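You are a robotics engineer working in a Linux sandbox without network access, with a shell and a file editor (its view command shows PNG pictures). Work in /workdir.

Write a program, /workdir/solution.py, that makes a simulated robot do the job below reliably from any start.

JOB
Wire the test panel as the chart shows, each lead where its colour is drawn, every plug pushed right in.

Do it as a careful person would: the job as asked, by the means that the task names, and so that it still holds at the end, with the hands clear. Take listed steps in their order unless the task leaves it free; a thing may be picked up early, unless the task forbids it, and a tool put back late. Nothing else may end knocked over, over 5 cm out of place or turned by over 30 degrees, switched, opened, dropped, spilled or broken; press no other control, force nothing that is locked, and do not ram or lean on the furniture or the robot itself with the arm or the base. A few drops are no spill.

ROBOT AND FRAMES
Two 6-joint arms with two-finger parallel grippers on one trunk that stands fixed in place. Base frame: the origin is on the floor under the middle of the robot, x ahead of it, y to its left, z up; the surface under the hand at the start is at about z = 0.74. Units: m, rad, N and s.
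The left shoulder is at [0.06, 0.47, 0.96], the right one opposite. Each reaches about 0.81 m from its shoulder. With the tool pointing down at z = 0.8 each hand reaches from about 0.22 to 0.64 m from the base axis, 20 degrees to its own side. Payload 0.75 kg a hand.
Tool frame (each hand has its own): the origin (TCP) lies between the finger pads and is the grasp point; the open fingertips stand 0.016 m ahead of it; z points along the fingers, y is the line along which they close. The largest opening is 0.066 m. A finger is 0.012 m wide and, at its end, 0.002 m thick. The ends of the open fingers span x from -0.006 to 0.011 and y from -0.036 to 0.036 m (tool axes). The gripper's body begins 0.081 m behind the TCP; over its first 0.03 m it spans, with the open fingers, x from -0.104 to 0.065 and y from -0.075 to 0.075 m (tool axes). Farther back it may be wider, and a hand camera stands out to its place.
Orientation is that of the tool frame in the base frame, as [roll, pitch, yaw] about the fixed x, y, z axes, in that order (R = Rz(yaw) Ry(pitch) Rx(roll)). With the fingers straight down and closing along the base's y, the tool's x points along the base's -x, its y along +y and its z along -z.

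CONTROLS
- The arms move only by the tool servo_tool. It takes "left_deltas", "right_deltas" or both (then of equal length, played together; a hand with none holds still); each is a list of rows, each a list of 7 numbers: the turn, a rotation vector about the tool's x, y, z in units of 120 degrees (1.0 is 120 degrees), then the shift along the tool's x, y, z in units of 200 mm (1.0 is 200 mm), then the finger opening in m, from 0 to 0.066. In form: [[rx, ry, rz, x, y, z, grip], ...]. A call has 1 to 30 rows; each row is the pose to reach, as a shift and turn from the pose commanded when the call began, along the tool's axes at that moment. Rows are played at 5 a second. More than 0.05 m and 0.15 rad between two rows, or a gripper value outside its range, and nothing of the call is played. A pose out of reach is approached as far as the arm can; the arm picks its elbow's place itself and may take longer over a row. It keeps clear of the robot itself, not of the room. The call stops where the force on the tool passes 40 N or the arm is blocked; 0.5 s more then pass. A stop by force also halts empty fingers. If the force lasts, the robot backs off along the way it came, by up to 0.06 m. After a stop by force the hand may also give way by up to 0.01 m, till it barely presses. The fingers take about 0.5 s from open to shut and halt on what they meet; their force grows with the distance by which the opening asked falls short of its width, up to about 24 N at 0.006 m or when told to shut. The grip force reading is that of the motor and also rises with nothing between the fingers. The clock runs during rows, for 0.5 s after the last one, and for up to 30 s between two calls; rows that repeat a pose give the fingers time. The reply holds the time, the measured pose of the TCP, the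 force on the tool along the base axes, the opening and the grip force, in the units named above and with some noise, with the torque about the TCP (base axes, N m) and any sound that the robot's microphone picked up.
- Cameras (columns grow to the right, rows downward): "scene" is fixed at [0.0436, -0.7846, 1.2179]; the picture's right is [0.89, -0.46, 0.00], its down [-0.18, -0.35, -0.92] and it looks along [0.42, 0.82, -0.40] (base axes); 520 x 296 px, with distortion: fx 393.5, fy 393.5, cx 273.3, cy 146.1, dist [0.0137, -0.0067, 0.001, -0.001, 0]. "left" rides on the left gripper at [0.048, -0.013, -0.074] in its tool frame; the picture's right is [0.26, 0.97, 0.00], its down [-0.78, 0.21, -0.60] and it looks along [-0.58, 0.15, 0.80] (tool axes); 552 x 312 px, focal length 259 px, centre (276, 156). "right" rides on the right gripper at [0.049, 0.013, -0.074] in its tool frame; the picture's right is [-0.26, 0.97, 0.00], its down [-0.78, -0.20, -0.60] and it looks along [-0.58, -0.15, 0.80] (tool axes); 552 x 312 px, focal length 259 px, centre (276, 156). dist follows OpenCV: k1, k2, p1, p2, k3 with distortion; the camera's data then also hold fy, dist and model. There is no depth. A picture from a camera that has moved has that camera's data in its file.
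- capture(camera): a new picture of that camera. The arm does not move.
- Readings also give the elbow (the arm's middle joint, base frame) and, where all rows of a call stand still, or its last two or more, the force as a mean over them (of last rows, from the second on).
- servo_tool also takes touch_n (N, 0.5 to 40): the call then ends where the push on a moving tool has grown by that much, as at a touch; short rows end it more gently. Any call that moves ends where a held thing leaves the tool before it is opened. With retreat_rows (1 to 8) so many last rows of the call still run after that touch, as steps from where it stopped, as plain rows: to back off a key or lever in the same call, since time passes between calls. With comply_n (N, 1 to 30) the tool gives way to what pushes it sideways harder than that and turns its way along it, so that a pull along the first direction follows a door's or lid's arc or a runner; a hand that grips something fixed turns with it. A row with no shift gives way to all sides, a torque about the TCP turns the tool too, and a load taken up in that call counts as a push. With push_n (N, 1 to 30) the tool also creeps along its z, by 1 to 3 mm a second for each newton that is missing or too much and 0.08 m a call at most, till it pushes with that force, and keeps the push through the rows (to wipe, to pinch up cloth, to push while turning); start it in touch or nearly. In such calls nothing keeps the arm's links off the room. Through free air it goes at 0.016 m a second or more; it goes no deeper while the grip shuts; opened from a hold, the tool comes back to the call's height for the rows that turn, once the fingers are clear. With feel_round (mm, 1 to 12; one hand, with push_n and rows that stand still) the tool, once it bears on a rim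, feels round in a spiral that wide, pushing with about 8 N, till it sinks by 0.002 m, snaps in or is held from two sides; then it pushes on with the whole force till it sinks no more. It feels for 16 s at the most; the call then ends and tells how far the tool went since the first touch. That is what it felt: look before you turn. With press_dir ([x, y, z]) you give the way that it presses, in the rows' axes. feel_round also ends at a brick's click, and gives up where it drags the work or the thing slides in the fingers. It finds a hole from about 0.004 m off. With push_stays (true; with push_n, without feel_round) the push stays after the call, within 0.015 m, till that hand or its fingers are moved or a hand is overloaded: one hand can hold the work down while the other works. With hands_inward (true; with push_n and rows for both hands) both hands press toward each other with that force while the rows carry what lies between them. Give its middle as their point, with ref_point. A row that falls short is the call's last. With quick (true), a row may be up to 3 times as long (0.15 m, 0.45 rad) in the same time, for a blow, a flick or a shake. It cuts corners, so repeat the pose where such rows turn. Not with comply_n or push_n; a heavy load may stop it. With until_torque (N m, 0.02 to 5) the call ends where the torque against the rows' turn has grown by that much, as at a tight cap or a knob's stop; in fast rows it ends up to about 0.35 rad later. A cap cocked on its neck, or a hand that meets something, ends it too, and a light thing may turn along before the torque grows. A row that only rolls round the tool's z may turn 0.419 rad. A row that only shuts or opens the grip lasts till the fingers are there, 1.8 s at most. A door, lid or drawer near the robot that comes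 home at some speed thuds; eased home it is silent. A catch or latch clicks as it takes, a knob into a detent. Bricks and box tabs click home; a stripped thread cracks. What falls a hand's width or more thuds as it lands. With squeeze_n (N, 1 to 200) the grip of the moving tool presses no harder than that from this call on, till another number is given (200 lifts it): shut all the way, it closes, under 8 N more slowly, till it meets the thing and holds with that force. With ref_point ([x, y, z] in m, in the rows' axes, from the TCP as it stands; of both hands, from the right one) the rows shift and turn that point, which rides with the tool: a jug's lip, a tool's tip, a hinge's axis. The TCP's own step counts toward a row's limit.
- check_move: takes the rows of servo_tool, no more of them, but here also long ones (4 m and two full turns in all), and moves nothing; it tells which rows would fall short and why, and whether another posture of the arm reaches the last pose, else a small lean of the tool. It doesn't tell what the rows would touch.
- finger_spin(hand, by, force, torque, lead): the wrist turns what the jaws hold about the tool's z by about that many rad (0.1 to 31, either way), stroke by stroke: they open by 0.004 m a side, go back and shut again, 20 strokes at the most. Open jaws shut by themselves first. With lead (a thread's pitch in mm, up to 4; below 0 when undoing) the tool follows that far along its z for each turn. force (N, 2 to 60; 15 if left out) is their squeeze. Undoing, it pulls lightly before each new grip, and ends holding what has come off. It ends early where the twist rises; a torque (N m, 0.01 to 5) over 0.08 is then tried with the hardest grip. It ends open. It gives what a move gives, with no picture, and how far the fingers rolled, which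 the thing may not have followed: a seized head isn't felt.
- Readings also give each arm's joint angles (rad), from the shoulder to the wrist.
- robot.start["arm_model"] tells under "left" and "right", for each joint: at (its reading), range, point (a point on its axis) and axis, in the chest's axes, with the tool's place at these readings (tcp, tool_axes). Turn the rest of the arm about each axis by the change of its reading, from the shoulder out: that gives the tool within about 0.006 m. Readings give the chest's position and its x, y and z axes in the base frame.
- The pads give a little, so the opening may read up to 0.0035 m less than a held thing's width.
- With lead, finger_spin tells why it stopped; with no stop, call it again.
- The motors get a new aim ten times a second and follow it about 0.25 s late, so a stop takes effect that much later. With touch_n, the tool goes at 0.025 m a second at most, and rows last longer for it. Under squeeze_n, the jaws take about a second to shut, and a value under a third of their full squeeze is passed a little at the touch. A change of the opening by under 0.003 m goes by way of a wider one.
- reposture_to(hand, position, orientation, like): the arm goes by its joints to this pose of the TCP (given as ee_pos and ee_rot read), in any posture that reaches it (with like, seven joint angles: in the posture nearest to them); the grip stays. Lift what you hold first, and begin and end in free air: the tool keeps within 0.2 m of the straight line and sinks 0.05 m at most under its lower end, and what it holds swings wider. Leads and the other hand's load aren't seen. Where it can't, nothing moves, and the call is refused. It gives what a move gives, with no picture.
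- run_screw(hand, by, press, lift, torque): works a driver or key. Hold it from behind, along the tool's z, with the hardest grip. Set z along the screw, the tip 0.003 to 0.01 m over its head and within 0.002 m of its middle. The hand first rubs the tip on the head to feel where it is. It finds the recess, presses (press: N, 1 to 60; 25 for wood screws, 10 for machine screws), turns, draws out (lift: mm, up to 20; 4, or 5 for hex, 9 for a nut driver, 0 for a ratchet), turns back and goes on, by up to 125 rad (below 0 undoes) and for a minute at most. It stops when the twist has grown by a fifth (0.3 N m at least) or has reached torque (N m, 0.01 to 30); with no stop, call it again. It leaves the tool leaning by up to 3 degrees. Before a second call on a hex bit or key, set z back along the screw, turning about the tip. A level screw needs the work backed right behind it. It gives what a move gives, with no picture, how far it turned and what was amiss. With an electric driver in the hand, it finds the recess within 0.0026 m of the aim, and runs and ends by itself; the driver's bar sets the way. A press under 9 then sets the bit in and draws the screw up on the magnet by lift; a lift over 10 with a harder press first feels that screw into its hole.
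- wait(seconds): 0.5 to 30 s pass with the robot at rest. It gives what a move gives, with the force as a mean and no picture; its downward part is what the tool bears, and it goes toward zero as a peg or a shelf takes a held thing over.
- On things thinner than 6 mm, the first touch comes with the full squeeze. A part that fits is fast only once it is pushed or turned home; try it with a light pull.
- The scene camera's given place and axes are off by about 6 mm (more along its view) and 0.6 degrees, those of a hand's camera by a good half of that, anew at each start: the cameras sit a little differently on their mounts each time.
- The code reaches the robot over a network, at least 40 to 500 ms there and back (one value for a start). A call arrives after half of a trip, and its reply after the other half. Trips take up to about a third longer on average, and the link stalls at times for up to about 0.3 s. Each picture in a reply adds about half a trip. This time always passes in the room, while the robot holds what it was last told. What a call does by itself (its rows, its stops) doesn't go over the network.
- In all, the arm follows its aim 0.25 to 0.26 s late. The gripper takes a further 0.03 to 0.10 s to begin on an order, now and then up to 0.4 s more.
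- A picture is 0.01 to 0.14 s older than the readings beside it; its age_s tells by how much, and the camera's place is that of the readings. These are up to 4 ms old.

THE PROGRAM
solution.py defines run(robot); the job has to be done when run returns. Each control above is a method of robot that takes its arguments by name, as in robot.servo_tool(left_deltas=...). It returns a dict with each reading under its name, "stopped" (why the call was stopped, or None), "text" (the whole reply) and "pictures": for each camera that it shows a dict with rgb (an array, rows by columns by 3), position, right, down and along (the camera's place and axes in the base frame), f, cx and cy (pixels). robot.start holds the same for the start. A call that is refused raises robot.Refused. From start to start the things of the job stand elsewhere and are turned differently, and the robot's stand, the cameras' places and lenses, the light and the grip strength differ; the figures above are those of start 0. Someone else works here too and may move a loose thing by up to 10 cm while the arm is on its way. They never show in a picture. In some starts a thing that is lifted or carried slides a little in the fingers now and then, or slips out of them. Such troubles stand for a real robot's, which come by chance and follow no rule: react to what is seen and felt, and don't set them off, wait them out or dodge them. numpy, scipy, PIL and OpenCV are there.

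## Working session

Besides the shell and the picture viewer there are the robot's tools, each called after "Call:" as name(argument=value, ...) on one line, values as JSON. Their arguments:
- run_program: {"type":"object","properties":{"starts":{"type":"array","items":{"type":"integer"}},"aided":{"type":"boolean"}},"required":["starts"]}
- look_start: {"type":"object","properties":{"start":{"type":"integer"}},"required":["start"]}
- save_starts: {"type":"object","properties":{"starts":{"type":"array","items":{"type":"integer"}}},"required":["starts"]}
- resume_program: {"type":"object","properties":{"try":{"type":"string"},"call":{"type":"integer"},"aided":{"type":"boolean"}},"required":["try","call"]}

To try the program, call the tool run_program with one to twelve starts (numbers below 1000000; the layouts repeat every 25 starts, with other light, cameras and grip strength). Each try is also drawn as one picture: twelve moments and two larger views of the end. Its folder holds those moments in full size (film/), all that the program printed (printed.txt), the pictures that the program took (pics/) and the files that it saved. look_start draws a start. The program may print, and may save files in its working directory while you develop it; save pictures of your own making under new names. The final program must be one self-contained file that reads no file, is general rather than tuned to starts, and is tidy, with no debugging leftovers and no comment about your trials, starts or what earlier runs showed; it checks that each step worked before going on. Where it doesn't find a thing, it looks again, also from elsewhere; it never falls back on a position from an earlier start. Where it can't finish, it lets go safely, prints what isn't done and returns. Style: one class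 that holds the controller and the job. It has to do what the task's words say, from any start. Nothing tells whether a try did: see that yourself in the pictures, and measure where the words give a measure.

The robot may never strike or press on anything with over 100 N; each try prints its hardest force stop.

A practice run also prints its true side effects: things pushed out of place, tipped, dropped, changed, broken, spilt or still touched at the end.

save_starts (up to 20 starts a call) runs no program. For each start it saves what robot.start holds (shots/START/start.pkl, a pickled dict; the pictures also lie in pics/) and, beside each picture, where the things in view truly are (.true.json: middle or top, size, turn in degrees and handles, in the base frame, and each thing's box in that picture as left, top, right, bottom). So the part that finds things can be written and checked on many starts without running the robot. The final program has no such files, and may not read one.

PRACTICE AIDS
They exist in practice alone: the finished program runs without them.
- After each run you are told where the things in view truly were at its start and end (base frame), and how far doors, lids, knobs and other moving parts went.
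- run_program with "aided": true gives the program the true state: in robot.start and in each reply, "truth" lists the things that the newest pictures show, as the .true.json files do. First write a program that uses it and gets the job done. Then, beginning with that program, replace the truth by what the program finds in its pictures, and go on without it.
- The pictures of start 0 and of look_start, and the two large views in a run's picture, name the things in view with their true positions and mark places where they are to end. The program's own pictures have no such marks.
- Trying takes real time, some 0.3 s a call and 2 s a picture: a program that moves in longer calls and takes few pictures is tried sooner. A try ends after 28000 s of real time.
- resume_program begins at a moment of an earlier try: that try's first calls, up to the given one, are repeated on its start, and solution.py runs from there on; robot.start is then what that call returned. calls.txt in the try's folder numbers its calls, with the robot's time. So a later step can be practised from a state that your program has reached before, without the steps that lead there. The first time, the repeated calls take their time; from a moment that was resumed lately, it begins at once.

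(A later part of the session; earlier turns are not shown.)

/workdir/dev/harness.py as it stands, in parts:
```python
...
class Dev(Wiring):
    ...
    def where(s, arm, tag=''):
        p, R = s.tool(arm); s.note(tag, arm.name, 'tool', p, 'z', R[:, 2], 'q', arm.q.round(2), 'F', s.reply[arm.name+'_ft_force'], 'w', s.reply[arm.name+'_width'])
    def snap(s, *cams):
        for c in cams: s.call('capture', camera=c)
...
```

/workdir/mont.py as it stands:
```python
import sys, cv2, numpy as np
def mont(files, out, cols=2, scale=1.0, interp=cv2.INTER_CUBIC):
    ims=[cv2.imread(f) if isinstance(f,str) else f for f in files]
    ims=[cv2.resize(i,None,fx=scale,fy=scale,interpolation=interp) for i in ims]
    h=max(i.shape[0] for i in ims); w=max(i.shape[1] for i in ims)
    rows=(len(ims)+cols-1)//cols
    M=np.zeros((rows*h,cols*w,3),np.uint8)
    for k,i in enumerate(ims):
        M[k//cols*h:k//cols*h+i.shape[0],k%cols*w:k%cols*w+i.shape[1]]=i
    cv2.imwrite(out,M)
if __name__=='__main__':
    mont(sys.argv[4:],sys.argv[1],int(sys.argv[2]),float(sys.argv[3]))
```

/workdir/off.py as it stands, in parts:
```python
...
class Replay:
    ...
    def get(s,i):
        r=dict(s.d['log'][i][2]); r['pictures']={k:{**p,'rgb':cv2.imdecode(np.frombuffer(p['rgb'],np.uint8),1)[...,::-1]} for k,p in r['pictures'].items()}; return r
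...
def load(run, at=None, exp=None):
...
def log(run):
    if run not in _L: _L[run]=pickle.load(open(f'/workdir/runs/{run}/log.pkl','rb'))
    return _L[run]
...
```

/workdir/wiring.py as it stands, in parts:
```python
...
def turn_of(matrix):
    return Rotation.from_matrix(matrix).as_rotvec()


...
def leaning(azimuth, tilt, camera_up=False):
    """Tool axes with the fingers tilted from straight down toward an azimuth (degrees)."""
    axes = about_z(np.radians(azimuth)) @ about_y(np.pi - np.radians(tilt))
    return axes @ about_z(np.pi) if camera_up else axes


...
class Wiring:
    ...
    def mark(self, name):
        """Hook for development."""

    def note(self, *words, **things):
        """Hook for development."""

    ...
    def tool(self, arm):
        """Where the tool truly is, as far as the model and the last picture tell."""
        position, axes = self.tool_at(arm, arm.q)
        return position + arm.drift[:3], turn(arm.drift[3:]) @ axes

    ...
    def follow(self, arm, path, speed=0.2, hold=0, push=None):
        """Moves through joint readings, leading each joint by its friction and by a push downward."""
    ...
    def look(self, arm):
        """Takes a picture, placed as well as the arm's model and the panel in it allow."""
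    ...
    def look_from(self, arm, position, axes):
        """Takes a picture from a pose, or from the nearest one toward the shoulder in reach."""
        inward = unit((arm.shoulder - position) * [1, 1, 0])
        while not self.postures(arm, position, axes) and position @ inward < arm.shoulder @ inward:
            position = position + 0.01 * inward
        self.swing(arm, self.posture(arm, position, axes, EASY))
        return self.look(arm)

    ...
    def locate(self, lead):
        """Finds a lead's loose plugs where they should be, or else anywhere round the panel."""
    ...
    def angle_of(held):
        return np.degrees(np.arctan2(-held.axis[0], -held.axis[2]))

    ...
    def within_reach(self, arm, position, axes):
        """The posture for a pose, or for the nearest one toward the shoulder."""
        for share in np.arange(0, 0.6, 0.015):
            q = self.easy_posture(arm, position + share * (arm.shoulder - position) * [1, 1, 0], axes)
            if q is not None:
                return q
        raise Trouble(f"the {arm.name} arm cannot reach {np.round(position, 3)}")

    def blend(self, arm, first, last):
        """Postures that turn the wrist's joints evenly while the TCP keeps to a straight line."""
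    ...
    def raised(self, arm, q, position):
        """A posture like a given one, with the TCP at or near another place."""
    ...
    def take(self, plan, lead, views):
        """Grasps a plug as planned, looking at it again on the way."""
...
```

```bash
cd /workdir && cat mk.py dev/harness.py dev/lib1.py dev/job.py off.py lg.py; cat dev/e19.py dev/e20.py
```

```text
"""mk.py experiment [run call]: builds solution.py for development"""
import sys, pickle, base64
s=open('wiring.py').read()+open('dev/harness.py').read()+open('dev/lib1.py').read()+open(f'dev/{sys.argv[1]}.py').read()
if len(sys.argv)>2:
    d=pickle.load(open(f'runs/{sys.argv[2]}/log.pkl','rb')); print(sorted(d['states']))
    s+='\nBLOB = %r\n'%base64.b64encode(d['states'][int(sys.argv[3])]).decode()
open('solution.py','w').write(s)

# ---- development harness
import pickle, time, base64, zlib, traceback, copy
np.set_printoptions(precision=4, suppress=True, linewidth=220)
def _fmt(w):
    if isinstance(w, (float, np.floating)): return '%.4g' % w
    if isinstance(w, np.ndarray) and w.dtype.kind == 'f': return '[' + ' '.join('%.4g' % round(v, 4 if np.abs(w).max() < 1.5 else 1) for v in w.ravel()) + ']'
    return str(w)
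class Dev(Wiring):
    def __init__(s, robot):
        s.log = []; s.meta = {}; s.ncall = 0; s.t0 = time.time(); s.states = {}
        if 'left' in robot.start['pictures'] and 'right' in robot.start['pictures'] and 'arm_model' in robot.start: super().__init__(robot)
        else: s.robot, s.reply = robot, robot.start
    quiet = False
    def note(s, *w, **k):
        if s.quiet or (w and isinstance(w[0], str) and w[0] in globals().get('MUTE', ())): return
        print('%4d %5.0f %5.0f' % (s.ncall, s.reply['t'], time.time()-s.t0), *[_fmt(x) for x in w])
    def call(s, name, **a):
        s.ncall += 1
        try:
            r = super().call(name, **a)
        except s.robot.Refused as e:
            s.log.append((name, a, e.args)); s.note('REFUSED', name, e); raise
        c = dict(r); c['pictures'] = {k: {**p, 'rgb': cv2.imencode('.png', np.ascontiguousarray(p['rgb'][..., ::-1]))[1].tobytes()} for k, p in r.get('pictures', {}).items()}
        s.log.append((name, a, c))
        x = [l for l in r['text'].split('\n')[1:] if not any(k in l for k in ('_ee_', '_ft_', '_torque', '_width', 'gripper_force', 'joint angles', 'elbow', 'chest', 'joints allow', 'mean force', 'stops so far', 'truth'))]
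        if x: s.note('REPLY', ' | '.join(x)[:260])
        return r
    def look(s, arm, *a, **k):
        v = super().look(arm, *a, **k)
        s.meta[s.ncall] = {k: copy.deepcopy(x) for k, x in vars(v).items() if k not in ('rgb', 'grey', 'smooth', 'fingers', 'misfit')}; v.number = s.ncall
        return v
    def state(s):
        return {k: v for k, v in vars(s).items() if k not in ('robot', 'log', 'meta', 'states', 't0') and not callable(v)}
    def mark(s, name=None):
        s.states[s.ncall] = zlib.compress(pickle.dumps({**s.state(), 'reply': {**s.reply, 'pictures': {}}})); s.note('MARK', name)
    def load(s, blob):
        vars(s).update(pickle.loads(zlib.decompress(base64.b64decode(blob))))
        for a in s.arms.values():
            if not hasattr(a, 'lead'): a.lead = LEAD.copy(); a.lead_spread = np.diag(LEAD_SPREAD**2)
    def save(s):
        if getattr(s.robot, 'offline', False) is not True:
            pickle.dump(dict(start=s.robot.start, log=s.log, states=s.states, meta=s.meta, first=s.ncall-len(s.log), blob=globals().get('BLOB')), open('log.pkl', 'wb'))
    def where(s, arm, tag=''):
        p, R = s.tool(arm); s.note(tag, arm.name, 'tool', p, 'z', R[:, 2], 'q', arm.q.round(2), 'F', s.reply[arm.name+'_ft_force'], 'w', s.reply[arm.name+'_width'])
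    def snap(s, *cams):
        for c in cams: s.call('capture', camera=c)
def run(robot):
    d = Dev(robot)
    if globals().get('BLOB'): d.load(BLOB)
    try:
        experiment(d)
    finally:
        d.save()

cv2.setNumThreads(1)

cv2.setNumThreads(1)
def truth_held(d, arm):
    """true centre (mm, from the nearest socket's seated centre), yaw, tilt of the plug nearest the tool"""
    r = next((e[2] for e in d.log[::-1] if e[0] == 'capture'), {})
    th = r.get('truth') or []
    th = th.get('things', th) if isinstance(th, dict) else th
    p = d.tool(arm)[0]
    pl = [t for t in th if t['name'].endswith('plug')]
    if not pl: return None
    t = min(pl, key=lambda t: np.linalg.norm(np.array(t['centre']) - p))
    return t['centre'], t.get('yaw'), t.get('tilt')
def tell(d, arm, k, tag=''):
    v = d.look(arm); local = d.hand_view(v)
    old = arm.held; d.quiet = True
    try: d.check_hold(arm, v, 6)
    except Trouble as t: d.quiet = False; d.note(t)
    d.quiet = False
    h = arm.held; arm.held = old
    p, R = d.tool(arm); s = d.on_panel(SOCKETS[k])
    d.note(tag, 'tip', (1000*(p+R@h.tip-s)).round(1), 'mid', (1000*(p+R@(h.tip+MIDDLE*h.axis)-s)).round(1), 'in hand', (1000*h.tip).round(1), round(d.angle_of(h), 1), 'F' if v.fixed else 'nofix', d.reply[arm.name+'_ft_force'], truth_held(d, arm))
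    return h
def hover(d, arm, k, az, heights=(0.012, 0.004, 0.003, 0.003)):
    for height in heights:
        d.line(arm, *d.over(arm, k, az, height), speed=0.08)
        miss = d.sight_tip(arm, k)
        if height < 0.01 and np.linalg.norm(miss[:2]) < 0.0012: break
def stereo(d, arm, k, tag=''):
    other = next(a for a in d.arms.values() if a is not arm)
    v = d.look(arm); w = d.look(other); p, R = d.tool(arm); s = d.on_panel(SOCKETS[k])
    fit = d.fit_plug([v, w], p + R@arm.held.tip, R@arm.held.axis, np.diag([0.003]*3+[0.1]*3)**2)
    fit = d.fit_plug([v, w], fit.tip, fit.axis, np.diag([0.003]*3+[0.1]*3)**2)
    h = SimpleNamespace(tip=R.T@(fit.tip-p), axis=R.T@fit.axis)
    d.note(tag, 'ST tip', (1000*(fit.tip-s)).round(1), 'lean', np.degrees(fit.axis[:2]).round(1), 'in hand', (1000*h.tip).round(1), round(d.angle_of(h), 1), fit.support.round(2), int(v.fixed), int(w.fixed), d.reply[arm.name+'_ft_force'], truth_held(d, arm))
    return h
def regrip(d, arm, k, az, angle=45):
    d.set_grip(arm, CLEAR); arm.held = d.grasped(angle)
    for _ in range(2):
        d.line(arm, *d.over(arm, k, az, -PIN-0.0007), speed=0.05); d.look(arm)
    d.set_grip(arm, 0.0); arm.held = stereo(d, arm, k, 'regrip')
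def pull(d, arm):
    d.line(arm, d.tool(arm)[0] + 0.032*UP, speed=0.04)
def est(d, arm, k, s=0.0):
    p, R = d.tool(arm); return (1000*(p+R@(arm.held.tip+s*arm.held.axis)-d.on_panel(SOCKETS[k]))).round(1)
def feel(d, arm, share, push, radius):
    J = d.jacobian(arm, arm.q, PINCH)[:3]; way = unit(J @ (SOFTNESS*-J[2])); way = unit(share*way - (1-share)*UP)
    r = d.call('servo_tool', **{arm.name+'_deltas': [[0.0]*7]*2}, push_n=push, press_dir=[float(v) for v in arm.command[1].T@way], feel_round=radius)
    if not r['stopped']:
        up = [float(v) for v in arm.command[1].T@UP*0.02/0.2]
        r = d.call('servo_tool', **{arm.name+'_deltas': [[0.0]*3+up+[0.0]]}, touch_n=0.5)
    arm.command = d.reading(arm)
def experiment(d):
    if d.panel is None:
        d.survey(); d.read_chart(); d.take_stock(); d.leads.sort(key=d.order)
        d.note('PLACES', [(l.sockets, None if l.place is None else l.place.round(3).tolist()) for l in d.leads]); d.mark('stock')
    for lead in d.leads:
        d.connect(lead, 6); d.snap('scene'); d.save()
    for a in d.arms.values():
        p, R = d.tool(a); d.travel(a, np.array([0.3, 0.38*a.side, 1.0]), leaning(0, 0))
    print('SEATED', sorted(d.seated))
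"""offline replay of a logged try with the present code"""
import pickle, sys, numpy as np, cv2, base64
class Done(Exception): pass
class Replay:
    offline=True
    class Refused(Exception): pass
    def __init__(s, run, at=None):
        s.d=pickle.load(open(f'/workdir/runs/{run}/log.pkl','rb')); s.start=s.d['start']; s.i=0 if at is None else at-s.d['first']
    def get(s,i):
        r=dict(s.d['log'][i][2]); r['pictures']={k:{**p,'rgb':cv2.imdecode(np.frombuffer(p['rgb'],np.uint8),1)[...,::-1]} for k,p in r['pictures'].items()}; return r
    def __getattr__(s,name):
        def f(**a):
            if s.i>=len(s.d['log']): raise Done('end')
            n,b,r=s.d['log'][s.i]
            if n!=name: raise Done(f'diverged at {s.i+s.d["first"]+1}: {name} vs {n}')
            s.i+=1
            if isinstance(r,tuple): raise s.Refused(*r)
            return s.get(s.i-1)
        return f
def load(run, at=None, exp=None):
    G={}; exec(compile(open('/workdir/wiring.py').read(),'wiring.py','exec'),G); exec(compile(open('/workdir/dev/harness.py').read(),'dev/harness.py','exec'),G)
    exec(compile(open('/workdir/dev/lib1.py').read(),'dev/lib1.py','exec'),G)
    if exp: exec(compile(open(f'/workdir/dev/{exp}.py').read(),f'dev/{exp}.py','exec'),G)
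    r=Replay(run,at); d=G['Dev'](r)
    if at is not None and at in r.d['states']:
        d.load(base64.b64encode(r.d['states'][at]))
        j=r.i-1
        while j>=0 and (r.d['log'][j][0]=='capture' or isinstance(r.d['log'][j][2],tuple)): j-=1
        if j>=0: d.reply=r.get(j)
    elif r.d['blob']: d.load(r.d['blob'])
    return d,G

from types import SimpleNamespace
from mont import mont
_L={}
def log(run):
    if run not in _L: _L[run]=pickle.load(open(f'/workdir/runs/{run}/log.pkl','rb'))
    return _L[run]
def pic(run,n):
    L=log(run); p=list(L['log'][n-1-L['first']][2]['pictures'].values())[0]
    return cv2.imdecode(np.frombuffer(p['rgb'],np.uint8),1)
def captures(run):
    L=log(run); return [(i+1+L['first'],e[1]['camera']) for i,e in enumerate(L['log']) if e[0]=='capture']
def view(run,n,d=None):
    v=SimpleNamespace(**log(run)['meta'][n]); v.rgb=np.ascontiguousarray(pic(run,n)[...,::-1],dtype=np.float32); v.grey=v.rgb.mean(2); v.smooth=cv2.GaussianBlur(v.rgb,(0,0),0.7); v.number=n; v.misfit=None
    if d: v.fingers=d.finger_mask(v).astype(np.float32)
    return v
def show(run,ns,cols=3,scale=1.0,out='/workdir/v/a.png'):
    ims=[]
    for n in ns:
        im=pic(run,n).copy(); cv2.putText(im,str(n),(4,16),0,0.55,(0,255,255),2); ims.append(im)
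    mont(ims,out,cols,scale)
def draw_plug(d,v,p,half=None,scale=4,gamma=1.0):
    uv,n,w=d.outline(v,p.tip,p.axis); c=d.project(v,p.tip+0.026*p.axis)
    half=half or int(0.034*v.f/np.linalg.norm(p.tip-v.position))
    M=np.array([[scale,0,(half-c[0])*scale],[0,scale,(half-c[1])*scale]]); s=2*half*scale
    im=cv2.warpAffine((255*(v.rgb[...,::-1]/255)**gamma).astype(np.uint8),M,(s,s),flags=cv2.INTER_CUBIC)
    for q,k in zip(uv,w): cv2.circle(im,tuple(np.round(M@np.r_[q,1]).astype(int).tolist()),2,(255,0,255) if k>0 else (0,255,255),-1)
    cv2.circle(im,tuple(np.round(M@np.r_[d.project(v,p.tip),1]).astype(int).tolist()),2,(0,0,255),-1)
    return im
if __name__=='__main__':
    run=sys.argv[1]
    if len(sys.argv)==2: print(captures(run))
    else:
        ns=[]
        for a in sys.argv[4:]:
            if '-' in a:
                lo,hi=map(int,a.split('-')); ns+=[n for n,c in captures(run) if lo<=n<=hi]
            else: ns.append(int(a))
        show(run,ns,int(sys.argv[2]),float(sys.argv[3]))
"""lg.py RUN [from to] [all]: the log, shortened"""
import sys,re
run=sys.argv[1]; lo=int(sys.argv[2]) if len(sys.argv)>2 else 0; hi=int(sys.argv[3]) if len(sys.argv)>3 else 10**9
skip=sys.argv[4].split(',') if len(sys.argv)>4 else ['fix','stock','glance']
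for l in open(f'/workdir/runs/{run}/printed.txt'):
    w=l.split()
    if len(w)>3 and w[0].isdigit():
        if not lo<=int(w[0])<=hi or w[3] in skip: continue
        l=re.sub(r'( \| )?stops so far: \d+, the hardest at \d+ N','',l)
        if l.split()[3:]==['REPLY']: continue
        l=l.replace('out of reach, approached as far as the arm can','SHORT')
        l=' '.join(w[:1]+l.split()[3:])
    print(l.rstrip()[:190])
MUTE = ('fix', 'hold')
def experiment(d):
    arm = d.arms['right']; k = 11; az = 10
    arm.held = stereo(d, arm, k)
    for i, off in enumerate(((2, 0), (-2.5, 0), (0, 2), (0, -2.5), (1.5, 1.5), (-2, -2), (-2, 2), (1.5, -1.5), (-3, 0), (2.5, 0))):
        share = (0.5, 0.5, 0, 0)[i % 4]
        d.note('=====', off, share)
        o = np.r_[off, 0]*1e-3; n = d.snaps
        for h in (0.009, 0.004, -0.002):
            p, R = d.over(arm, k, az, h); d.line(arm, p + o, R, speed=0.03, push=None if h > 0 else 0)
            if h > 0: d.look(arm)
        stereo(d, arm, k, 'touch')
        if est(d, arm, k)[2] > -1.5:
            t = d.reply['t']; feel(d, arm, share, 7, 3); arm.held = stereo(d, arm, k, 'felt %.0f s' % (d.reply['t']-t))
        if est(d, arm, k)[2] < -1.5 and d.snaps == n:
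            for h, f in ((-0.009, 0), (-0.014, 3), (-0.016, 7), (-0.016, 11)):
                if h > 1e-3*est(d, arm, k)[2]: h = 1e-3*est(d, arm, k)[2] - 0.001
                d.line(arm, *d.over(arm, k, az, h), speed=0.02, push=f)
                held = stereo(d, arm, k, f'{h:.4f} {f}')
                if d.snaps > n: break
        if d.snaps > n and (abs(d.angle_of(held)-43) > 4 or np.linalg.norm(held.tip-d.grasped(d.angle_of(held)).tip) > 0.006): regrip(d, arm, k, az, 41)
        d.line(arm, *d.over(arm, k, az, 0.008), speed=0.03, push=-6 if d.snaps > n else 0)
        d.line(arm, *d.over(arm, k, az, 0.016), speed=0.03, push=0)
        arm.held = stereo(d, arm, k, 'out')
        if abs(d.angle_of(arm.held)-45) > 12: break
MUTE = ('fix', 'hold')
def experiment(d):
    arm = d.arms['right']; k = 11; az = 10
    rng = np.random.default_rng(1); out = {}
    tip = lambda q: (lambda p, R: p + R@arm.held.tip)(*d.tool_at(arm, q))
    arm.drift[:] = 0
    for i in range(60):
        mode = ('line', 'arc', 'arc1', 'arc-keep')[i % 4]
        p, R = d.over(arm, k, az, 0.042); d.line(arm, p + np.r_[rng.normal(size=2)*0.002, 0], R, speed=0.04)
        p, R = d.over(arm, k, az, 0.036); d.line(arm, p, R, speed=0.04); a = tip(arm.q); out.setdefault('hover', []).append(1e3*(a - p - R@arm.held.tip))
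        way = tip(arm.q + [0, 1e-3, 0, 0, 0, 0]) - a; dq = np.array([0, 1e-3*0.007/-way[2], 0, 0, 0, 0]); way /= -way[2]
        if mode == 'line': p, R = d.tool(arm); d.line(arm, p - 0.007*UP, R, speed=0.02, push=0); way = -UP
        elif mode == 'arc': d.follow(arm, [arm.q + dq*s for s in (0.33, 0.66, 1)], push=0)
        elif mode == 'arc1': d.follow(arm, [arm.q + dq], push=0)
        else:
            now = d.joints_of(arm, *arm.command, arm.q); d.play(arm, [d.forward(arm, now + dq*s) for s in (0.5, 1)])
        e = tip(arm.q) - a; out.setdefault(mode, []).append(1e3*np.r_[(e + way*e[2])[:2], e[2]])
    for m, e in out.items(): print(m, np.mean(e, 0).round(2), np.std(e, 0).round(2))
    print(way, 1e3*arm.lead)
```

View /workdir/start0/pics/000_scene.png

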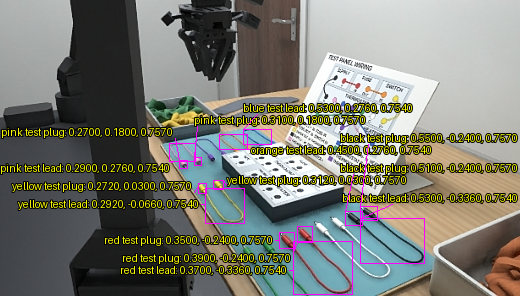

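```bash
cd /workdir && ls runs/024_start21 runs/024_start21/film && python lg.py 024_start21 0 420 fix,stock,glance,hold,tip,found,plug,width | head -80
```

```text
runs/024_start21:
calls.txt
film
film.png
log.pkl
pics
printed.txt
solution.py

runs/024_start21/film:
00_0s.png
01_110s.png
02_206s.png
03_411s.png
04_634s.png
05_989s.png
06_1240s.png
07_1696s.png
08_2027s.png
09_2674s.png
10_3068s.png
11_3316s.png
25 calibrated [0.4894 0.0673 0.7937 -0.0063] 0.3176 2.273
50 PLACES [((5, 12), [0.323, 0.125, 0.758]), ((0, 6), [0.559, -0.147, 0.756]), ((1, 2), [0.399, -0.144, 0.756]), ((3, 4), [0.482, 0.281, 0.759]), ((7, 16), [0.361, 0.281, 0.759]), ((11, 14),
50 MARK stock
55 plan (5, 12) left 0.5433 52 5 False [0.0804 0.6612 -0.7459]
63 way in 5 -20
110 TROUBLE a plug did not go into its socket
116 REPLY left hand SHORT: row 1 (row 1: the arm would meet the robot's body; short by 0.013 m and 0.0 rad)
119 MARK (5, 12)
124 plan (5, 12) left 0.3938 45 5 False [0.6458 -0.2839 -0.7088]
127 REPLY left hand SHORT: row 24 (row 24: the arm would meet the robot's body; short by 0.018 m and 0.0 rad)
129 REPLY left hand SHORT: row 1 (row 1: the arm would meet the robot's body; short by 0.019 m and 0.0 rad)
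131 REPLY left hand SHORT: row 1 (row 1: the arm would meet the robot's body; short by 0.019 m and 0.0 rad)
134 TROUBLE the plug is not between the fingers
135 MARK (5, 12)
141 plan (5, 12) left 0.398 45 5 False [0.6656 -0.2977 -0.6844]
145 REPLY left hand SHORT: row 1 (row 1: the arm would meet the robot's body; short by 0.004 m and 0.0 rad)
147 REPLY left hand SHORT: row 1 (row 1: the arm would meet the robot's body; short by 0.016 m and 0.017 rad)
149 REPLY left hand SHORT: row 1 (row 1: the arm would meet the robot's body; short by 0.019 m and 0.017 rad)
152 TROUBLE the plug is not between the fingers
153 MARK (5, 12)
159 plan (5, 12) left 0.397 45 5 False [0.6585 -0.2854 -0.6964]
163 REPLY left hand SHORT: row 2 (row 2: the arm would meet the robot's body; short by 0.02 m and 0.0 rad)
165 REPLY left hand SHORT: row 1 (row 1: the arm would meet the robot's body; short by 0.019 m and 0.017 rad)
167 REPLY left hand SHORT: row 1 (row 1: the arm would meet the robot's body; short by 0.017 m and 0.017 rad)
170 TROUBLE the plug is not between the fingers
171 MARK (5, 12)
177 plan (5, 12) left 0.4015 45 5 False [0.6709 -0.3009 -0.6777]
181 REPLY left hand SHORT: row 2 (row 2: the arm would meet the robot's body; short by 0.024 m and 0.0 rad)
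183 REPLY left hand SHORT: row 1 (row 1: the arm would meet the robot's body; short by 0.018 m and 0.0 rad)
185 REPLY left hand SHORT: row 1 (row 1: the arm would meet the robot's body; short by 0.017 m and 0.0 rad)
188 TROUBLE the plug is not between the fingers
189 MARK (5, 12)
195 plan (5, 12) left 0.4021 45 5 False [0.6619 -0.2983 -0.6877]
199 REPLY left hand SHORT: row 1 (row 1: the arm would meet the robot's body; short by 0.004 m and 0.0 rad)
201 REPLY left hand SHORT: row 1 (row 1: the arm would meet the robot's body; short by 0.018 m and 0.0 rad)
203 REPLY left hand SHORT: row 1 (row 1: the arm would meet the robot's body; short by 0.018 m and 0.017 rad)
206 TROUBLE the plug is not between the fingers
207 MARK (5, 12)
214 plan (0, 6) right 8.604 78 None False [0.0936 0.2217 -0.9706]
231 MARK (0, 6)
235 plan (0, 6) left 0.5645 45 0 False [0.4461 -0.1063 -0.8887]
240 REPLY left hand SHORT: row 2 (row 2: the arm would meet the robot's body; short by 0.011 m and 0.052 rad)
242 REPLY left hand SHORT: row 1 (row 1: the arm would meet the robot's body; short by 0.017 m and 0.035 rad)
245 TROUBLE the plug is not between the fingers
246 MARK (0, 6)
252 plan (0, 6) left 0.5906 45 0 False [0.3651 -0.4783 -0.7987]
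255 REPLY left hand SHORT: row 24 (row 24: the arm would meet the robot's body; short by 0.01 m and 0.0 rad)
256 TROUBLE the plug is not where it was seen
256 MARK (0, 6)
262 plan (0, 6) left 1.054 52 0 False [0.6264 -0.1945 -0.7549]
265 REPLY left hand SHORT: row 20 (row 20: the arm would meet the robot's body; short by 0.005 m and 0.0 rad)
267 REPLY left hand SHORT: row 1 (row 1: the arm would meet the robot's body; short by 0.015 m and 0.035 rad)
269 REPLY left hand SHORT: row 1 (row 1: the arm would meet the robot's body; short by 0.016 m and 0.035 rad)
272 TROUBLE the plug is not between the fingers
273 MARK (0, 6)
279 plan (0, 6) left 0.5862 45 0 False [0.582 -0.1902 -0.7907]
282 REPLY left hand SHORT: row 21 (row 21: the arm would meet the robot's body; short by 0.018 m and 0.0 rad)
284 REPLY left hand SHORT: row 1 (row 1: the arm would meet the robot's body; short by 0.016 m and 0.0 rad)
286 REPLY left hand SHORT: row 1 (row 1: the arm would meet the robot's body; short by 0.017 m and 0.0 rad)
289 TROUBLE the plug is not between the fingers
290 MARK (0, 6)
296 plan (0, 6) left 0.584 45 0 False [0.5698 -0.1823 -0.8013]
299 REPLY left hand SHORT: row 21 (row 21: the arm would meet the robot's body; short by 0.014 m and 0.0 rad)
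301 REPLY left hand SHORT: row 1 (row 1: the arm would meet the robot's body; short by 0.014 m and 0.017 rad)
303 REPLY left hand SHORT: row 1 (row 1: the arm would meet the robot's body; short by 0.015 m and 0.017 rad)
306 TROUBLE the plug is not between the fingers
307 MARK (0, 6)
314 plan (1, 2) right 8.204 45 None False [0.0722 0.6995 -0.711]
326 REPLY right hand SHORT: row 7 (row 7: the arm would meet the robot's body; short by 0.019 m and 0.0 rad)
328 REPLY right hand SHORT: row 1 (row 1: the arm would meet the robot's body; short by 0.018 m and 0.017 rad)
331 MARK (1, 2)
335 plan (1, 2) left 0.4502 45 2 False [-0.1739 -0.4318 -0.885]
344 way in 2 -10
367 REPLY heard: snap
371 MARK (1, 2)
375 plan (1, 2) left 0.7653 52 1 False [-0.0897 -0.2961 -0.9509]
383 way in 1 -10
408 REPLY heard: snap
412 MARK (1, 2)
417 plan (3, 4) left 0.3495 45 4 False [0.0564 -0.7267 -0.6846]
```

View /workdir/runs/024_start21/film.png

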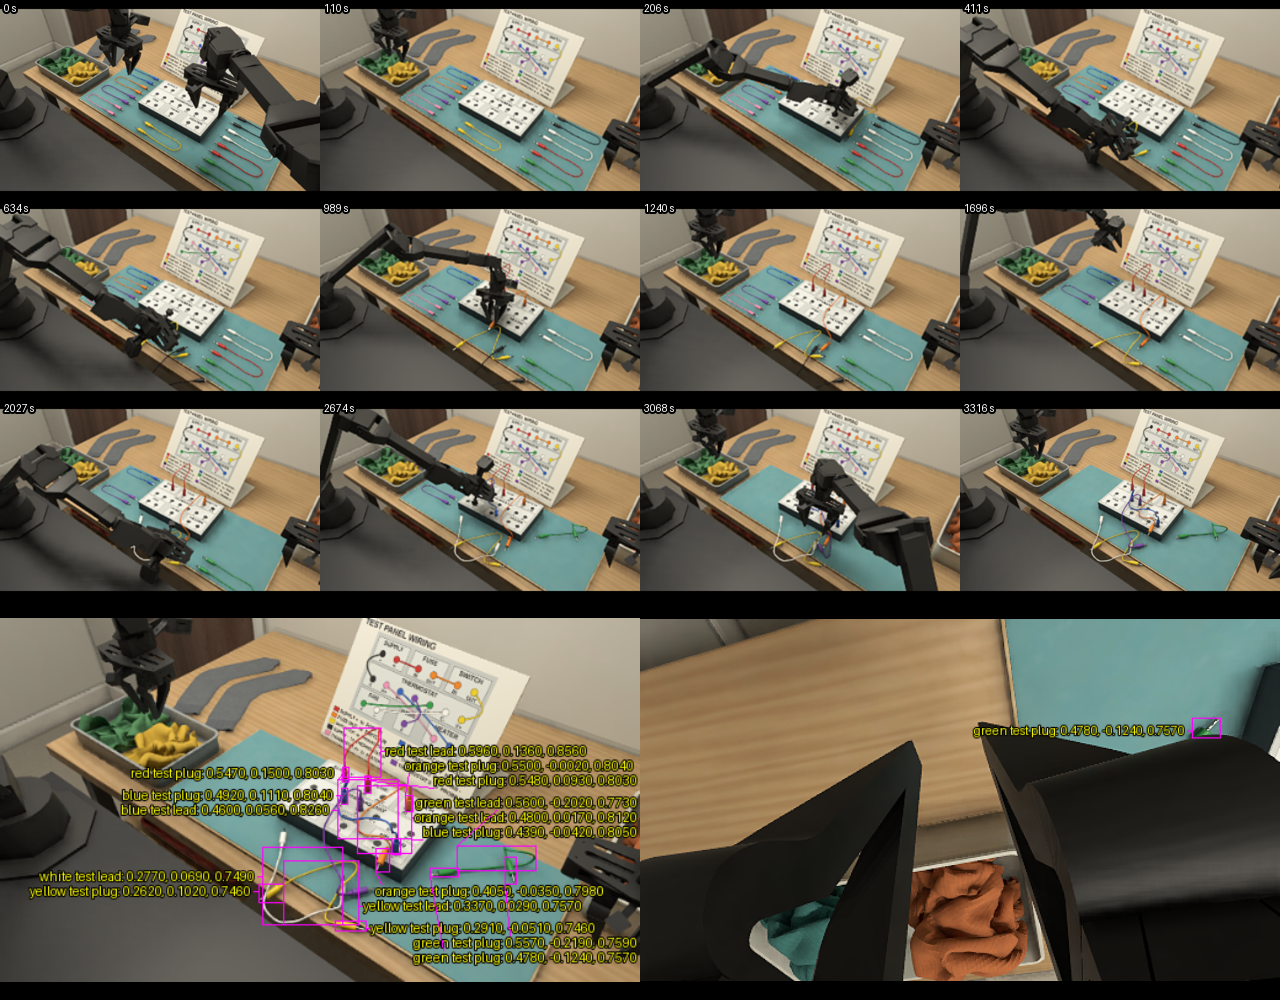

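```bash
cd /workdir && python lg.py 024_start21 410 2000 fix,stock,glance,hold,tip,found,plug,width | grep -v SHORT | grep -v MARK | head -70; grep -c . runs/024_start21/calls.txt; tail -30 runs/024_start21/printed.txt | cut -c1-250
```

```text
417 plan (3, 4) left 0.3495 45 4 False [0.0564 -0.7267 -0.6846]
425 way in 4 -20
466 REPLY heard: snap
474 plan (3, 4) left 2.267 52 3 False [-0.4807 -0.2716 -0.8338]
482 way in 3 -10
523 REPLY | stopped in row 3 (left hand): the force on the tool passed its limit at 40 N (the readings are from after the stop); the commanded pose is now the measured one
523 TROUBLE the left arm was stopped: stopped in row 3 (left hand): the force on the tool passed its limit at 40 N (the readings are from after the stop); the commanded pose is now the measu
536 plan (3, 4) left 0.7964 35 3 False [0.257 -0.396 -0.8816]
545 way in 3 -20
581 TROUBLE a plug did not go into its socket
594 plan (3, 4) right 0.9232 45 3 False [0.5218 0.147 -0.8403]
603 way in 3 40
622 TROUBLE the right arm cannot reach [0.544 0.046 0.821]
634 plan (3, 4) left 1.478 52 3 False [0.327 0.0004 -0.945]
644 way in 3 0
697 TROUBLE a plug did not go into its socket
710 plan (3, 4) right 2.612 78 3 True [-0.2424 0.1031 -0.9647]
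718 TROUBLE the plug is not between the fingers
725 plan (7, 16) left 0.5771 45 7 False [0.0816 -0.6816 -0.7271]
733 way in 7 -10
767 TROUBLE a plug did not go into its socket
782 plan (7, 16) left 0.4864 45 7 False [0.2053 0.5056 -0.838]
792 way in 7 -10
823 TROUBLE a plug did not go into its socket
833 REPLY heard: thud, thud, thud, thud
868 TROUBLE a plug lies where no hand can take it
878 TROUBLE a plug lies where no hand can take it
888 plan (7, 16) left 1.967 52 7 False [0.529 -0.3675 -0.7649]
891 TROUBLE the plug is not where it was seen
901 plan (7, 16) left 3.205 105 7 True [0.3022 -0.4006 -0.865]
903 TROUBLE the plug is not where it was seen
909 plan (11, 14) right 0.409 45 11 False [0.1085 0.611 -0.7841]
917 way in 11 20
973 TROUBLE a plug did not go into its socket
986 plan (11, 14) left 0.3426 45 11 False [0.2652 0.0593 -0.9624]
996 way in 11 -20
1034 TROUBLE a plug did not go into its socket
1049 plan (11, 14) left 0.359 45 11 False [-0.1482 -0.4138 -0.8982]
1052 TROUBLE the plug is not where it was seen
1057 plan (11, 14) left 0.5032 52 11 False [0.6641 0.1085 -0.7397]
1067 TROUBLE the plug is not between the fingers
1073 plan (11, 14) left 0.3777 45 11 False [0.6702 0.1027 -0.735]
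1083 TROUBLE the plug is not between the fingers
1089 plan (11, 14) left 0.5063 52 11 False [0.706 0.1156 -0.6987]
1099 TROUBLE the plug is not between the fingers
1106 plan (10, 13) right 0.4192 45 10 False [-0.0785 0.716 -0.6937]
1115 way in 10 20
1163 TROUBLE a plug did not go into its socket
1176 plan (10, 13) right 0.3002 35 10 False [-0.0972 0.225 -0.9695]
1184 TROUBLE the plug is not between the fingers
1189 plan (10, 13) right 0.3307 35 10 False [-0.2267 0.2085 -0.9514]
1197 TROUBLE the plug is not between the fingers
1202 plan (10, 13) right 2.123 78 10 True [0.3331 -0.4005 -0.8536]
1217 way in 10 10
1245 REPLY | stopped in row 2 (right hand): the held thing left the tool; the commanded pose is now the measured one
1245 TROUBLE the right arm was stopped: stopped in row 2 (right hand): the held thing left the tool; the commanded pose is now the measured one
1247 REPLY heard: thud
1265 TROUBLE a plug lies where no hand can take it
1271 TROUBLE a plug lies where no hand can take it
1276 plan (8, 17) left 0.4979 45 8 False [0.0449 -0.7093 -0.7035]
1285 way in 8 -10
1334 REPLY | stopped in row 3 (left hand): the force on the tool passed its limit at 40 N (the readings are from after the stop); the commanded pose is now the measured one
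1334 TROUBLE the left arm was stopped: stopped in row 3 (left hand): the force on the tool passed its limit at 40 N (the readings are from after the stop); the commanded pose is now the meas
1348 plan (8, 17) left 0.4914 45 8 False [0.3375 -0.0916 -0.9368]
1358 way in 8 -10
1414 TROUBLE the plug is not between the fingers
1419 plan (8, 17) left 0.4623 45 8 False [-0.0404 -0.126 -0.9912]
1427 way in 8 -10
1463 REPLY heard: snap
1471 plan (8, 17) left 1.24 52 17 False [0.2471 0.2045 -0.9472]
1869
1847  3275  4237 tip [0 -2.2 4.6] True [5.4, 10.4, -6.9]
1848  3276  4239 REPLY stops so far: 2, the hardest at 40 N
1849  3276  4240 fix right 5 5 [-0.925 0.8544 1.111] [-0.0578 0.0436 -0.2597] 0.1682
1849  3276  4240 hold [29.1 0.5 20.8] 66.63 [0.433] was [28 0.4 21.9] 62.95 2.795
1849  3276  4240 tip [0.1 -1.8 0.2] True [-4.9, -9.1, 5.3]
1850  3278  4242 REPLY stops so far: 2, the hardest at 40 N
1851  3278  4244 hold [28.7 0.5 21.4] 66.45 [0.4343] was [29.1 0.5 20.8] 66.63 1.012
1851  3278  4244 tip [3.4 -1 1.1] False [1.1, 0.5, 3.1]
1852  3280  4247 REPLY stops so far: 2, the hardest at 40 N
1853  3280  4248 hold [28.6 0.4 21.8] 67.05 [0.4724] was [29.1 0.5 20.8] 66.63 1.041
1853  3280  4248 tip [1.6 -0.8 2.2] False [5.4, 10.8, -5.9]
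1854  3281  4250 REPLY stops so far: 2, the hardest at 40 N
1855  3281  4251 hold [28.8 0.5 21.3] 66.54 [0.4222] was [29.1 0.5 20.8] 66.63 0.8017
1855  3281  4251 tip [1.1 -2 1] False [3.5, 8.3, -6.1]
1856  3283  4254 REPLY stops so far: 2, the hardest at 40 N
1857  3283  4255 hold [28.4 0.2 21.8] 64.9 [0.5065] was [29.1 0.5 20.8] 66.63 1.675
1857  3283  4255 tip [4 2.5 -0.3] False [-6.7, -14.0, 12.7]
1857  3283  4255 TROUBLE a plug did not go into its socket
1858  3285  4259 REPLY stops so far: 2, the hardest at 40 N
1859  3296  4276 REPLY stops so far: 2, the hardest at 40 N
1860  3299  4282 REPLY stops so far: 2, the hardest at 40 N
1862  3301  4287 REPLY stops so far: 2, the hardest at 40 N
1863  3302  4289 REPLY stops so far: 2, the hardest at 40 N
1864  3304  4292 REPLY stops so far: 2, the hardest at 40 N
1865  3305  4294 REPLY stops so far: 2, the hardest at 40 N
1865  3305  4294 MARK (9, 15)
1867  3308  4297 REPLY stops so far: 2, the hardest at 40 N
1868  3313  4300 REPLY stops so far: 2, the hardest at 40 N
1869  3316  4301 REPLY stops so far: 2, the hardest at 40 N
SEATED [1, 2, 4, 8, 9, 17]
```

```bash
cd /workdir && grep -h "held thing left" runs/024_*/printed.txt | grep REPLY | cut -c1-120; grep -h -o "the arm would meet[^;]*" runs/*/printed.txt | sort | uniq -c; python - <<'E'
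from off import *
d,G=load('024_start0',52)
a=d.arms['right']; print(a.upper,a.fore,a.hand,a.limits,a.shoulder)
print([(l.sockets,l.place.round(3)) for l in d.leads])
import glob
for r in sorted(glob.glob('runs/*/log.pkl')):
    try: L=pickle.load(open(r,'rb'))
    except Exception as e: continue
    if not isinstance(L,dict): continue
    c=[e for e in L.get('log',[]) if e[0]=='check_move']
    if c: print(r,len(c)); print(c[0][2]['text'][:900]); print(c[0][2].keys()); break
E
cat dev/e15.py
```

```text
1245  2351  2746 REPLY stops so far: 1, the hardest at 40 N | stopped in row 2 (right hand): the held thing left the too
    202 the arm would meet the robot's body
0.30590070284325926 0.30000481662800016 0.19972183155579162 [[-3.0543 -1.8151  0.0349 -3.0543 -1.8326 -3.0543]
 [ 3.0543  1.2217  3.1067  3.0543  2.1991  3.0543]] [ 0.06 -0.47  0.96]
[((5, 12), array([0.314, 0.029, 0.759])), ((0, 6), array([ 0.557, -0.239,  0.755])), ((3, 4), array([0.469, 0.188, 0.759])), ((1, 2), array([ 0.357, -0.241,  0.756])), ((7, 16), array([0.31 , 0.186, 0.758])), ((11, 14), array([ 0.436, -0.24 ,  0.759])), ((8, 17), array([0.549, 0.189, 0.761])), ((10, 13), array([ 0.277, -0.243,  0.757])), ((9, 15), array([0.349, 0.186, 0.758]))]
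MUTE = ('fix', 'hold')
def experiment(d):
    lead = next(l for l in d.leads if l.sockets == (10, 13)); k = 11
    plugs, views = d.locate(lead)
    orig = d.best_way_in
    d.best_way_in = lambda a, h, n: orig(a, h, n) if abs(d.angle_of(h) - 45) < 1 else (np.inf, None)
    plan = min((d.plan(p, {k: 0}) for p in plugs), key=lambda p: p.cost); del d.best_way_in
    arm = plan.arm; d.note(arm.name, d.angle_of(plan.held), plan.pivot)
    d.take(plan, lead, views)
    az = d.best_way_in(arm, arm.held, k)[1]; d.note('az', az)
    d.carry(arm, *d.over(arm, k, az, 0.045), d.on_panel(np.array([LANE, -0.12, 0])))
    d.sight_tip(arm, k)
    d.look_from(d.arms['left'], d.on_panel(SOCKETS[k]) + np.array([-0.03, 0.125, 0.06]), leaning(-75, 50))
    stereo(d, arm, k); d.mark('over')
    hover(d, arm, k, az); stereo(d, arm, k, 'hover'); d.mark('hover')
    down = arm.command[1].T @ -UP
    d.play(arm, [arm.command]*3, push_n=14, press_dir=[float(v) for v in down], feel_round=3)
    stereo(d, arm, k, 'after'); d.where(arm); d.mark('pushed')
    d.line(arm, d.tool(arm)[0] + 0.015*UP, speed=0.03); stereo(d, arm, k, 'pull')
    d.line(arm, d.tool(arm)[0] + 0.015*UP, speed=0.03); stereo(d, arm, k, 'pull')
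```

```bash
cd /workdir && cat >> dev/lib1.py <<'E'
def probe(d, arm, poses):
    p0, R0 = arm.command
    rows = [[float(v) for v in np.r_[turn_of(R0.T @ r) / np.radians(120), R0.T @ (p - p0) / 0.2, arm.grip]] for p, r in poses]
    d.ncall += 1
    try: r = d.robot.check_move(**{arm.name + '_deltas': rows})
    except d.robot.Refused as e: d.log.append(('check_move', {}, e.args)); return 'REFUSED %s' % e
    d.log.append(('check_move', {'poses': poses}, {**r, 'pictures': {}}))
    return r['text']
def truths(d, colour):
    r = next((e[2] for e in d.log[::-1] if e[0] == 'capture'), {})
    th = r.get('truth') or []
    th = th.get('things', th) if isinstance(th, dict) else th
    return [(t['centre'], t.get('yaw'), t.get('tilt')) for t in th if t['name'].endswith('plug') and t['name'].startswith(colour)]
E
cat > dev/e21.py <<'E'
MUTE = ('fix', 'hold', 'found', 'plug', 'width')
def experiment(d):
    lead = next(l for l in d.leads if l.sockets == (10, 13)); k = 10
    plugs, views = d.locate(lead)
    orig = d.best_way_in
    d.best_way_in = lambda a, h, n: orig(a, h, n) if abs(d.angle_of(h) - 45) < 1 else (np.inf, None)
    plan = min((d.plan(p, {k: 0}) for p in plugs), key=lambda p: p.cost); del d.best_way_in
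    A = plan.arm; B = d.arms['left']
    d.take(plan, lead, views); d.mark('taken')
    spot = np.array([0.33, -0.04, 0.87])
    d.look_from(B, spot + [-0.05, 0.09, 0.03], leaning(-60, 48))
    here, now = d.tool(A); axes = leaning(60, 70, True)
    stops = [A.q, d.raised(A, A.q, here + [0, -0.03, 0.15]), d.within_reach(A, np.r_[here[:2], 1.15], axes), d.within_reach(A, np.array([0.35, 0.0, 1.17]), axes)]
    d.follow(A, sum((d.blend(A, a, b) for a, b in zip(stops, stops[1:])), []), 0.15)
    d.where(A, 'hang'); d.mark('hang')
    for i in range(14):
        d.look(B); r = d.log[-1][2]; d.note(r['text'].split('\n')[0][:40], truths(d, 'green'))
        time.sleep(0.15 if i < 8 else 1.3)
    d.snap('scene', 'right')
    for z in (0.86, 0.95, 1.05, 1.15):
        for y in (0.0, 0.1):
            R = leaning(0, 45)
            t = probe(d, B, [(np.array([x, y, z]) + 0.2*R[:, 2], R) for x in np.arange(0.26, 0.1, -0.02)])
            d.note('probe', z, y, t[:300].replace('\n', ' | '))
E
python mk.py e21 024_start0 52
```

```text
[52, 120, 132, 182, 245, 249, 253, 294, 359, 436, 440, 444, 448, 513, 570, 625, 637, 641, 654, 659, 733, 785, 860, 873, 886, 902, 958, 967, 975, 981, 990, 1004, 1041, 1080, 1135, 1196, 1246, 1254, 1265, 1334, 1349, 1440, 1453, 1519, 1538, 1551, 1555, 1568, 1581, 1654, 1669, 1683, 1773, 1786, 1795]
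```

Call:
resume_program(try="runs/024_start0", call=52, aided=true)

```text
start 0: the program crashed; ended at 165 s after 15 calls; force stops 0; side effects: green lead b is still touched; picture: runs/032_start0/film.png
truly, at the start (base frame, m): red test lead middle [0.37, -0.336, 0.754]; red test plug middle [0.35, -0.24, 0.757], turned -97.0 degrees; red test plug middle [0.39, -0.24, 0.757], turned -86.0 degrees; orange test lead middle [0.45, 0.276, 0.754]; orange test plug middle [0.43, 0.18, 0.757], turned -96.0 degrees; orange test plug middle [0.47, 0.18, 0.757], turned -84.0 degrees; yellow test lead middle [0.292, -0.066, 0.754]; yellow test plug middle [0.272, 0.03, 0.757], turned -72.0 degrees; yellow test plug middle [0.312, 0.03, 0.757], turned -106.0 degrees; black test lead middle [0.53, -0.336, 0.754]; black test plug middle [0.51, -0.24, 0.757], turned -106.0 degrees; black test plug middle [0.55, -0.24, 0.757], turned -57.0 degrees; pink test lead middle [0.29, 0.276, 0.754]; pink test plug middle [0.27, 0.18, 0.757], turned -116.0 degrees; pink test plug middle [0.31, 0.18, 0.757], turned -57.0 degrees; blue test lead middle [0.53, 0.276, 0.754]
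truly, at the end (base frame, m): red test lead middle [0.37, -0.336, 0.754]; red test plug middle [0.35, -0.24, 0.757], turned -97.0 degrees; red test plug middle [0.39, -0.24, 0.757], turned -86.0 degrees; orange test lead middle [0.45, 0.276, 0.754]; yellow test lead middle [0.292, -0.066, 0.754]; yellow test plug middle [0.272, 0.03, 0.757], turned -72.0 degrees; yellow test plug middle [0.312, 0.03, 0.757], turned -106.0 degrees; black test lead middle [0.53, -0.336, 0.754]; black test plug middle [0.51, -0.24, 0.757], turned -106.0 degrees; black test plug middle [0.55, -0.24, 0.757], turned -57.0 degrees; pink test plug middle [0.31, 0.18, 0.757], turned -57.0 degrees; blue test lead middle [0.53, 0.276, 0.754]; green test lead middle [0.293, -0.334, 0.764]; green test plug middle [0.269, -0.24, 0.757], turned -179.0 degrees; green test plug middle [0.311, -0.239, 0.79], turned -49.0 degrees; white test lead middle [0.45, -0.336, 0.754]
  65   160    16 MARK taken
Traceback (most recent call last):
  File "solution.py", line 1464, in run
    experiment(d)
    ~~~~~~~~~~^^^
  File "solution.py", line 1545, in experiment
    stops = [A.q, d.raised(A, A.q, here + [0, -0.03, 0.15]), d.within_reach(A, np.r_[here[:2], 1.15], axes), d.within_reach(A, np.array([0.35, 0.0, 1.17]), axes)]
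                                                                                                             ~~~~~~~~~~~~~~^^^^^^^^^^^^^^^^^^^^^^^^^^^^^^^^^^^^^^
  File "solution.py", line 1142, in within_reach
    raise Trouble(f"the {arm.name} arm cannot reach {np.round(position, 3)}")
<run_path>.Trouble: the right arm cannot reach [0.35 0.   1.17]
```

```bash
cd /workdir && cat > dev/e21.py <<'E'
MUTE = ('fix', 'hold', 'found', 'plug', 'width')
def experiment(d):
    A = d.arms['right']; B = d.arms['left']
    spot = np.array([0.33, -0.04, 0.87])
    d.look_from(B, spot + [-0.05, 0.09, 0.03], leaning(-60, 48))
    here, now = d.tool(A); s = np.sign(A.q[5]); d.where(A)
    def post(p, roll):
        q = d.within_reach(A, p, leaning(np.degrees(np.arctan2(*(p - A.shoulder)[1::-1])), 55)); q[5] = s*roll; return q
    stops = [A.q, d.raised(A, A.q, here + [0, -0.03, 0.15]), post(np.r_[0.36, here[1], 1.15], 2.2), post(np.array([0.36, -0.02, 1.17]), 2.2)]
    d.follow(A, sum((d.blend(A, a, b) for a, b in zip(stops, stops[1:])), []), 0.15)
    d.where(A, 'hang'); d.mark('hang')
    for i in range(12):
        d.look(B); r = d.log[-1][2]; d.note(r.get('t'), truths(d, 'green'))
        time.sleep(0.15 if i < 7 else 1.3)
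    d.snap('scene', 'right')
    for roll in (1.57, 0.8, 0):
        d.follow(A, d.blend(A, A.q, post(np.array([0.36, -0.02, 1.17]), roll)), 0.15); time.sleep(2)
        d.look(B); d.snap('scene'); d.note(roll, truths(d, 'green'))
    for z in (0.86, 0.95, 1.05, 1.15):
        for y in (0.0, 0.1):
            R = leaning(0, 45)
            t = probe(d, B, [(np.array([x, y, z]) + 0.2*R[:, 2], R) for x in np.arange(0.26, 0.1, -0.02)])
            d.note('probe', z, y, t[:300].replace('\n', ' | '))
E
python mk.py e21 032_start0 65
```

```text
[65]
```

Call:
resume_program(try="runs/032_start0", call=65, aided=true)

```text
start 0: the program ran to its end; ended at 206 s after 35 calls; force stops 0; side effects: green lead b is still touched; picture: runs/033_start0/film.png
truly, at the start (base frame, m): red test lead middle [0.37, -0.336, 0.754]; red test plug middle [0.35, -0.24, 0.757], turned -97.0 degrees; red test plug middle [0.39, -0.24, 0.757], turned -86.0 degrees; orange test lead middle [0.45, 0.276, 0.754]; orange test plug middle [0.43, 0.18, 0.757], turned -96.0 degrees; orange test plug middle [0.47, 0.18, 0.757], turned -84.0 degrees; yellow test lead middle [0.292, -0.066, 0.754]; yellow test plug middle [0.272, 0.03, 0.757], turned -72.0 degrees; yellow test plug middle [0.312, 0.03, 0.757], turned -106.0 degrees; black test lead middle [0.53, -0.336, 0.754]; black test plug middle [0.51, -0.24, 0.757], turned -106.0 degrees; black test plug middle [0.55, -0.24, 0.757], turned -57.0 degrees; pink test lead middle [0.29, 0.276, 0.754]; pink test plug middle [0.27, 0.18, 0.757], turned -116.0 degrees; pink test plug middle [0.31, 0.18, 0.757], turned -57.0 degrees; blue test lead middle [0.53, 0.276, 0.754]
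truly, at the end (base frame, m): red test lead middle [0.37, -0.336, 0.754]; red test plug middle [0.35, -0.24, 0.757], turned -97.0 degrees; red test plug middle [0.39, -0.24, 0.757], turned -86.0 degrees; orange test lead middle [0.45, 0.276, 0.754]; yellow test lead middle [0.292, -0.066, 0.754]; yellow test plug middle [0.272, 0.03, 0.757], turned -72.0 degrees; yellow test plug middle [0.312, 0.03, 0.757], turned -106.0 degrees; black test lead middle [0.53, -0.336, 0.754]; black test plug middle [0.51, -0.24, 0.757], turned -106.0 degrees; black test plug middle [0.55, -0.24, 0.757], turned -57.0 degrees; pink test lead middle [0.29, 0.276, 0.754]; pink test plug middle [0.27, 0.18, 0.757], turned -116.0 degrees; pink test plug middle [0.31, 0.18, 0.757], turned -57.0 degrees; blue test lead middle [0.53, 0.276, 0.754]; green test lead middle [0.403, -0.029, 1.096]; green test plug middle [0.396, -0.037, 0.933], turned -84.0 degrees
 0.881], -146.0, 18), ([0.361, -0.014, 1.158], 172.0, 85)]
  71   172    15 None [([0.359, -0.058, 0.877], -138.0, 11), ([0.361, -0.014, 1.158], 172.0, 85)]
  72   172    16 None [([0.357, -0.07, 0.876], -137.0, 7), ([0.361, -0.014, 1.159], 172.0, 85)]
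  73   172    18 None [([0.357, -0.076, 0.876], -136.0, 6), ([0.361, -0.014, 1.159], 172.0, 85)]
  74   172    19 None [([0.356, -0.079, 0.876], -136.0, 5), ([0.361, -0.014, 1.159], 172.0, 85)]
  75   172    21 None [([0.356, -0.079, 0.876], -136.0, 5), ([0.361, -0.014, 1.159], 172.0, 85)]
  76   172    22 None [([0.356, -0.079, 0.876], -136.0, 5), ([0.361, -0.014, 1.159], 172.0, 85)]
  77   172    23 None [([0.356, -0.079, 0.876], -136.0, 5), ([0.362, -0.014, 1.159], 172.0, 85)]
  78   172    26 None [([0.356, -0.079, 0.876], -136.0, 5), ([0.361, -0.013, 1.158], 172.0, 85)]
  79   172    29 None [([0.356, -0.079, 0.876], -136.0, 5), ([0.361, -0.013, 1.159], 172.0, 85)]
  80   172    32 None [([0.356, -0.079, 0.876], -136.0, 5), ([0.361, -0.013, 1.159], 172.0, 85)]
  81   172    35 None [([0.356, -0.079, 0.876], -136.0, 5), ([0.361, -0.013, 1.159], 172.0, 85)]
  86   190    47 1.57 []
  89   196    55 0.8 []
  92   201    64 0 []
  93   201    64 probe 0.86 0 left hand would fall short: row 5, 6, 7, 8 (row 5: the arm would meet the robot's body; short by 0.004 m and 0.0 rad; no clear posture reaches the last pose from here; it does with the tool turned by [0.0, 0.524, -0.017] rad about the base axes)
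  94   201    65 probe 0.86 0.1 left hand would fall short: row 6, 7, 8 (row 6: the arm would meet the robot's body; short by 0.021 m and 0.0 rad; no clear posture reaches the last pose from here; it does with the tool turned by [0.0, 0.524, -0.017] rad about the base axes)
  95   201    65 probe 0.95 0 left hand would fall short: row 8 (row 8: the arm would meet the robot's body; short by 0.018 m and 0.0 rad; no clear posture reaches the last pose from here; it does with the tool turned by [-0.122, 0.175, -0.14] rad about the base axes)
  96   201    65 probe 0.95 0.1 left hand would fall short: row 8 (row 8: the arm would meet the robot's body; short by 0.018 m and 0.0 rad; no clear posture reaches the last pose from here; it does with the tool turned by [-0.122, 0.175, -0.14] rad about the base axes)
  97   201    66 probe 1.05 0 every row is in reach
  98   201    66 probe 1.05 0.1 every row is in reach
  99   201    66 probe 1.15 0 every row is in reach
 100   201    66 probe 1.15 0.1 every row is in reach
```

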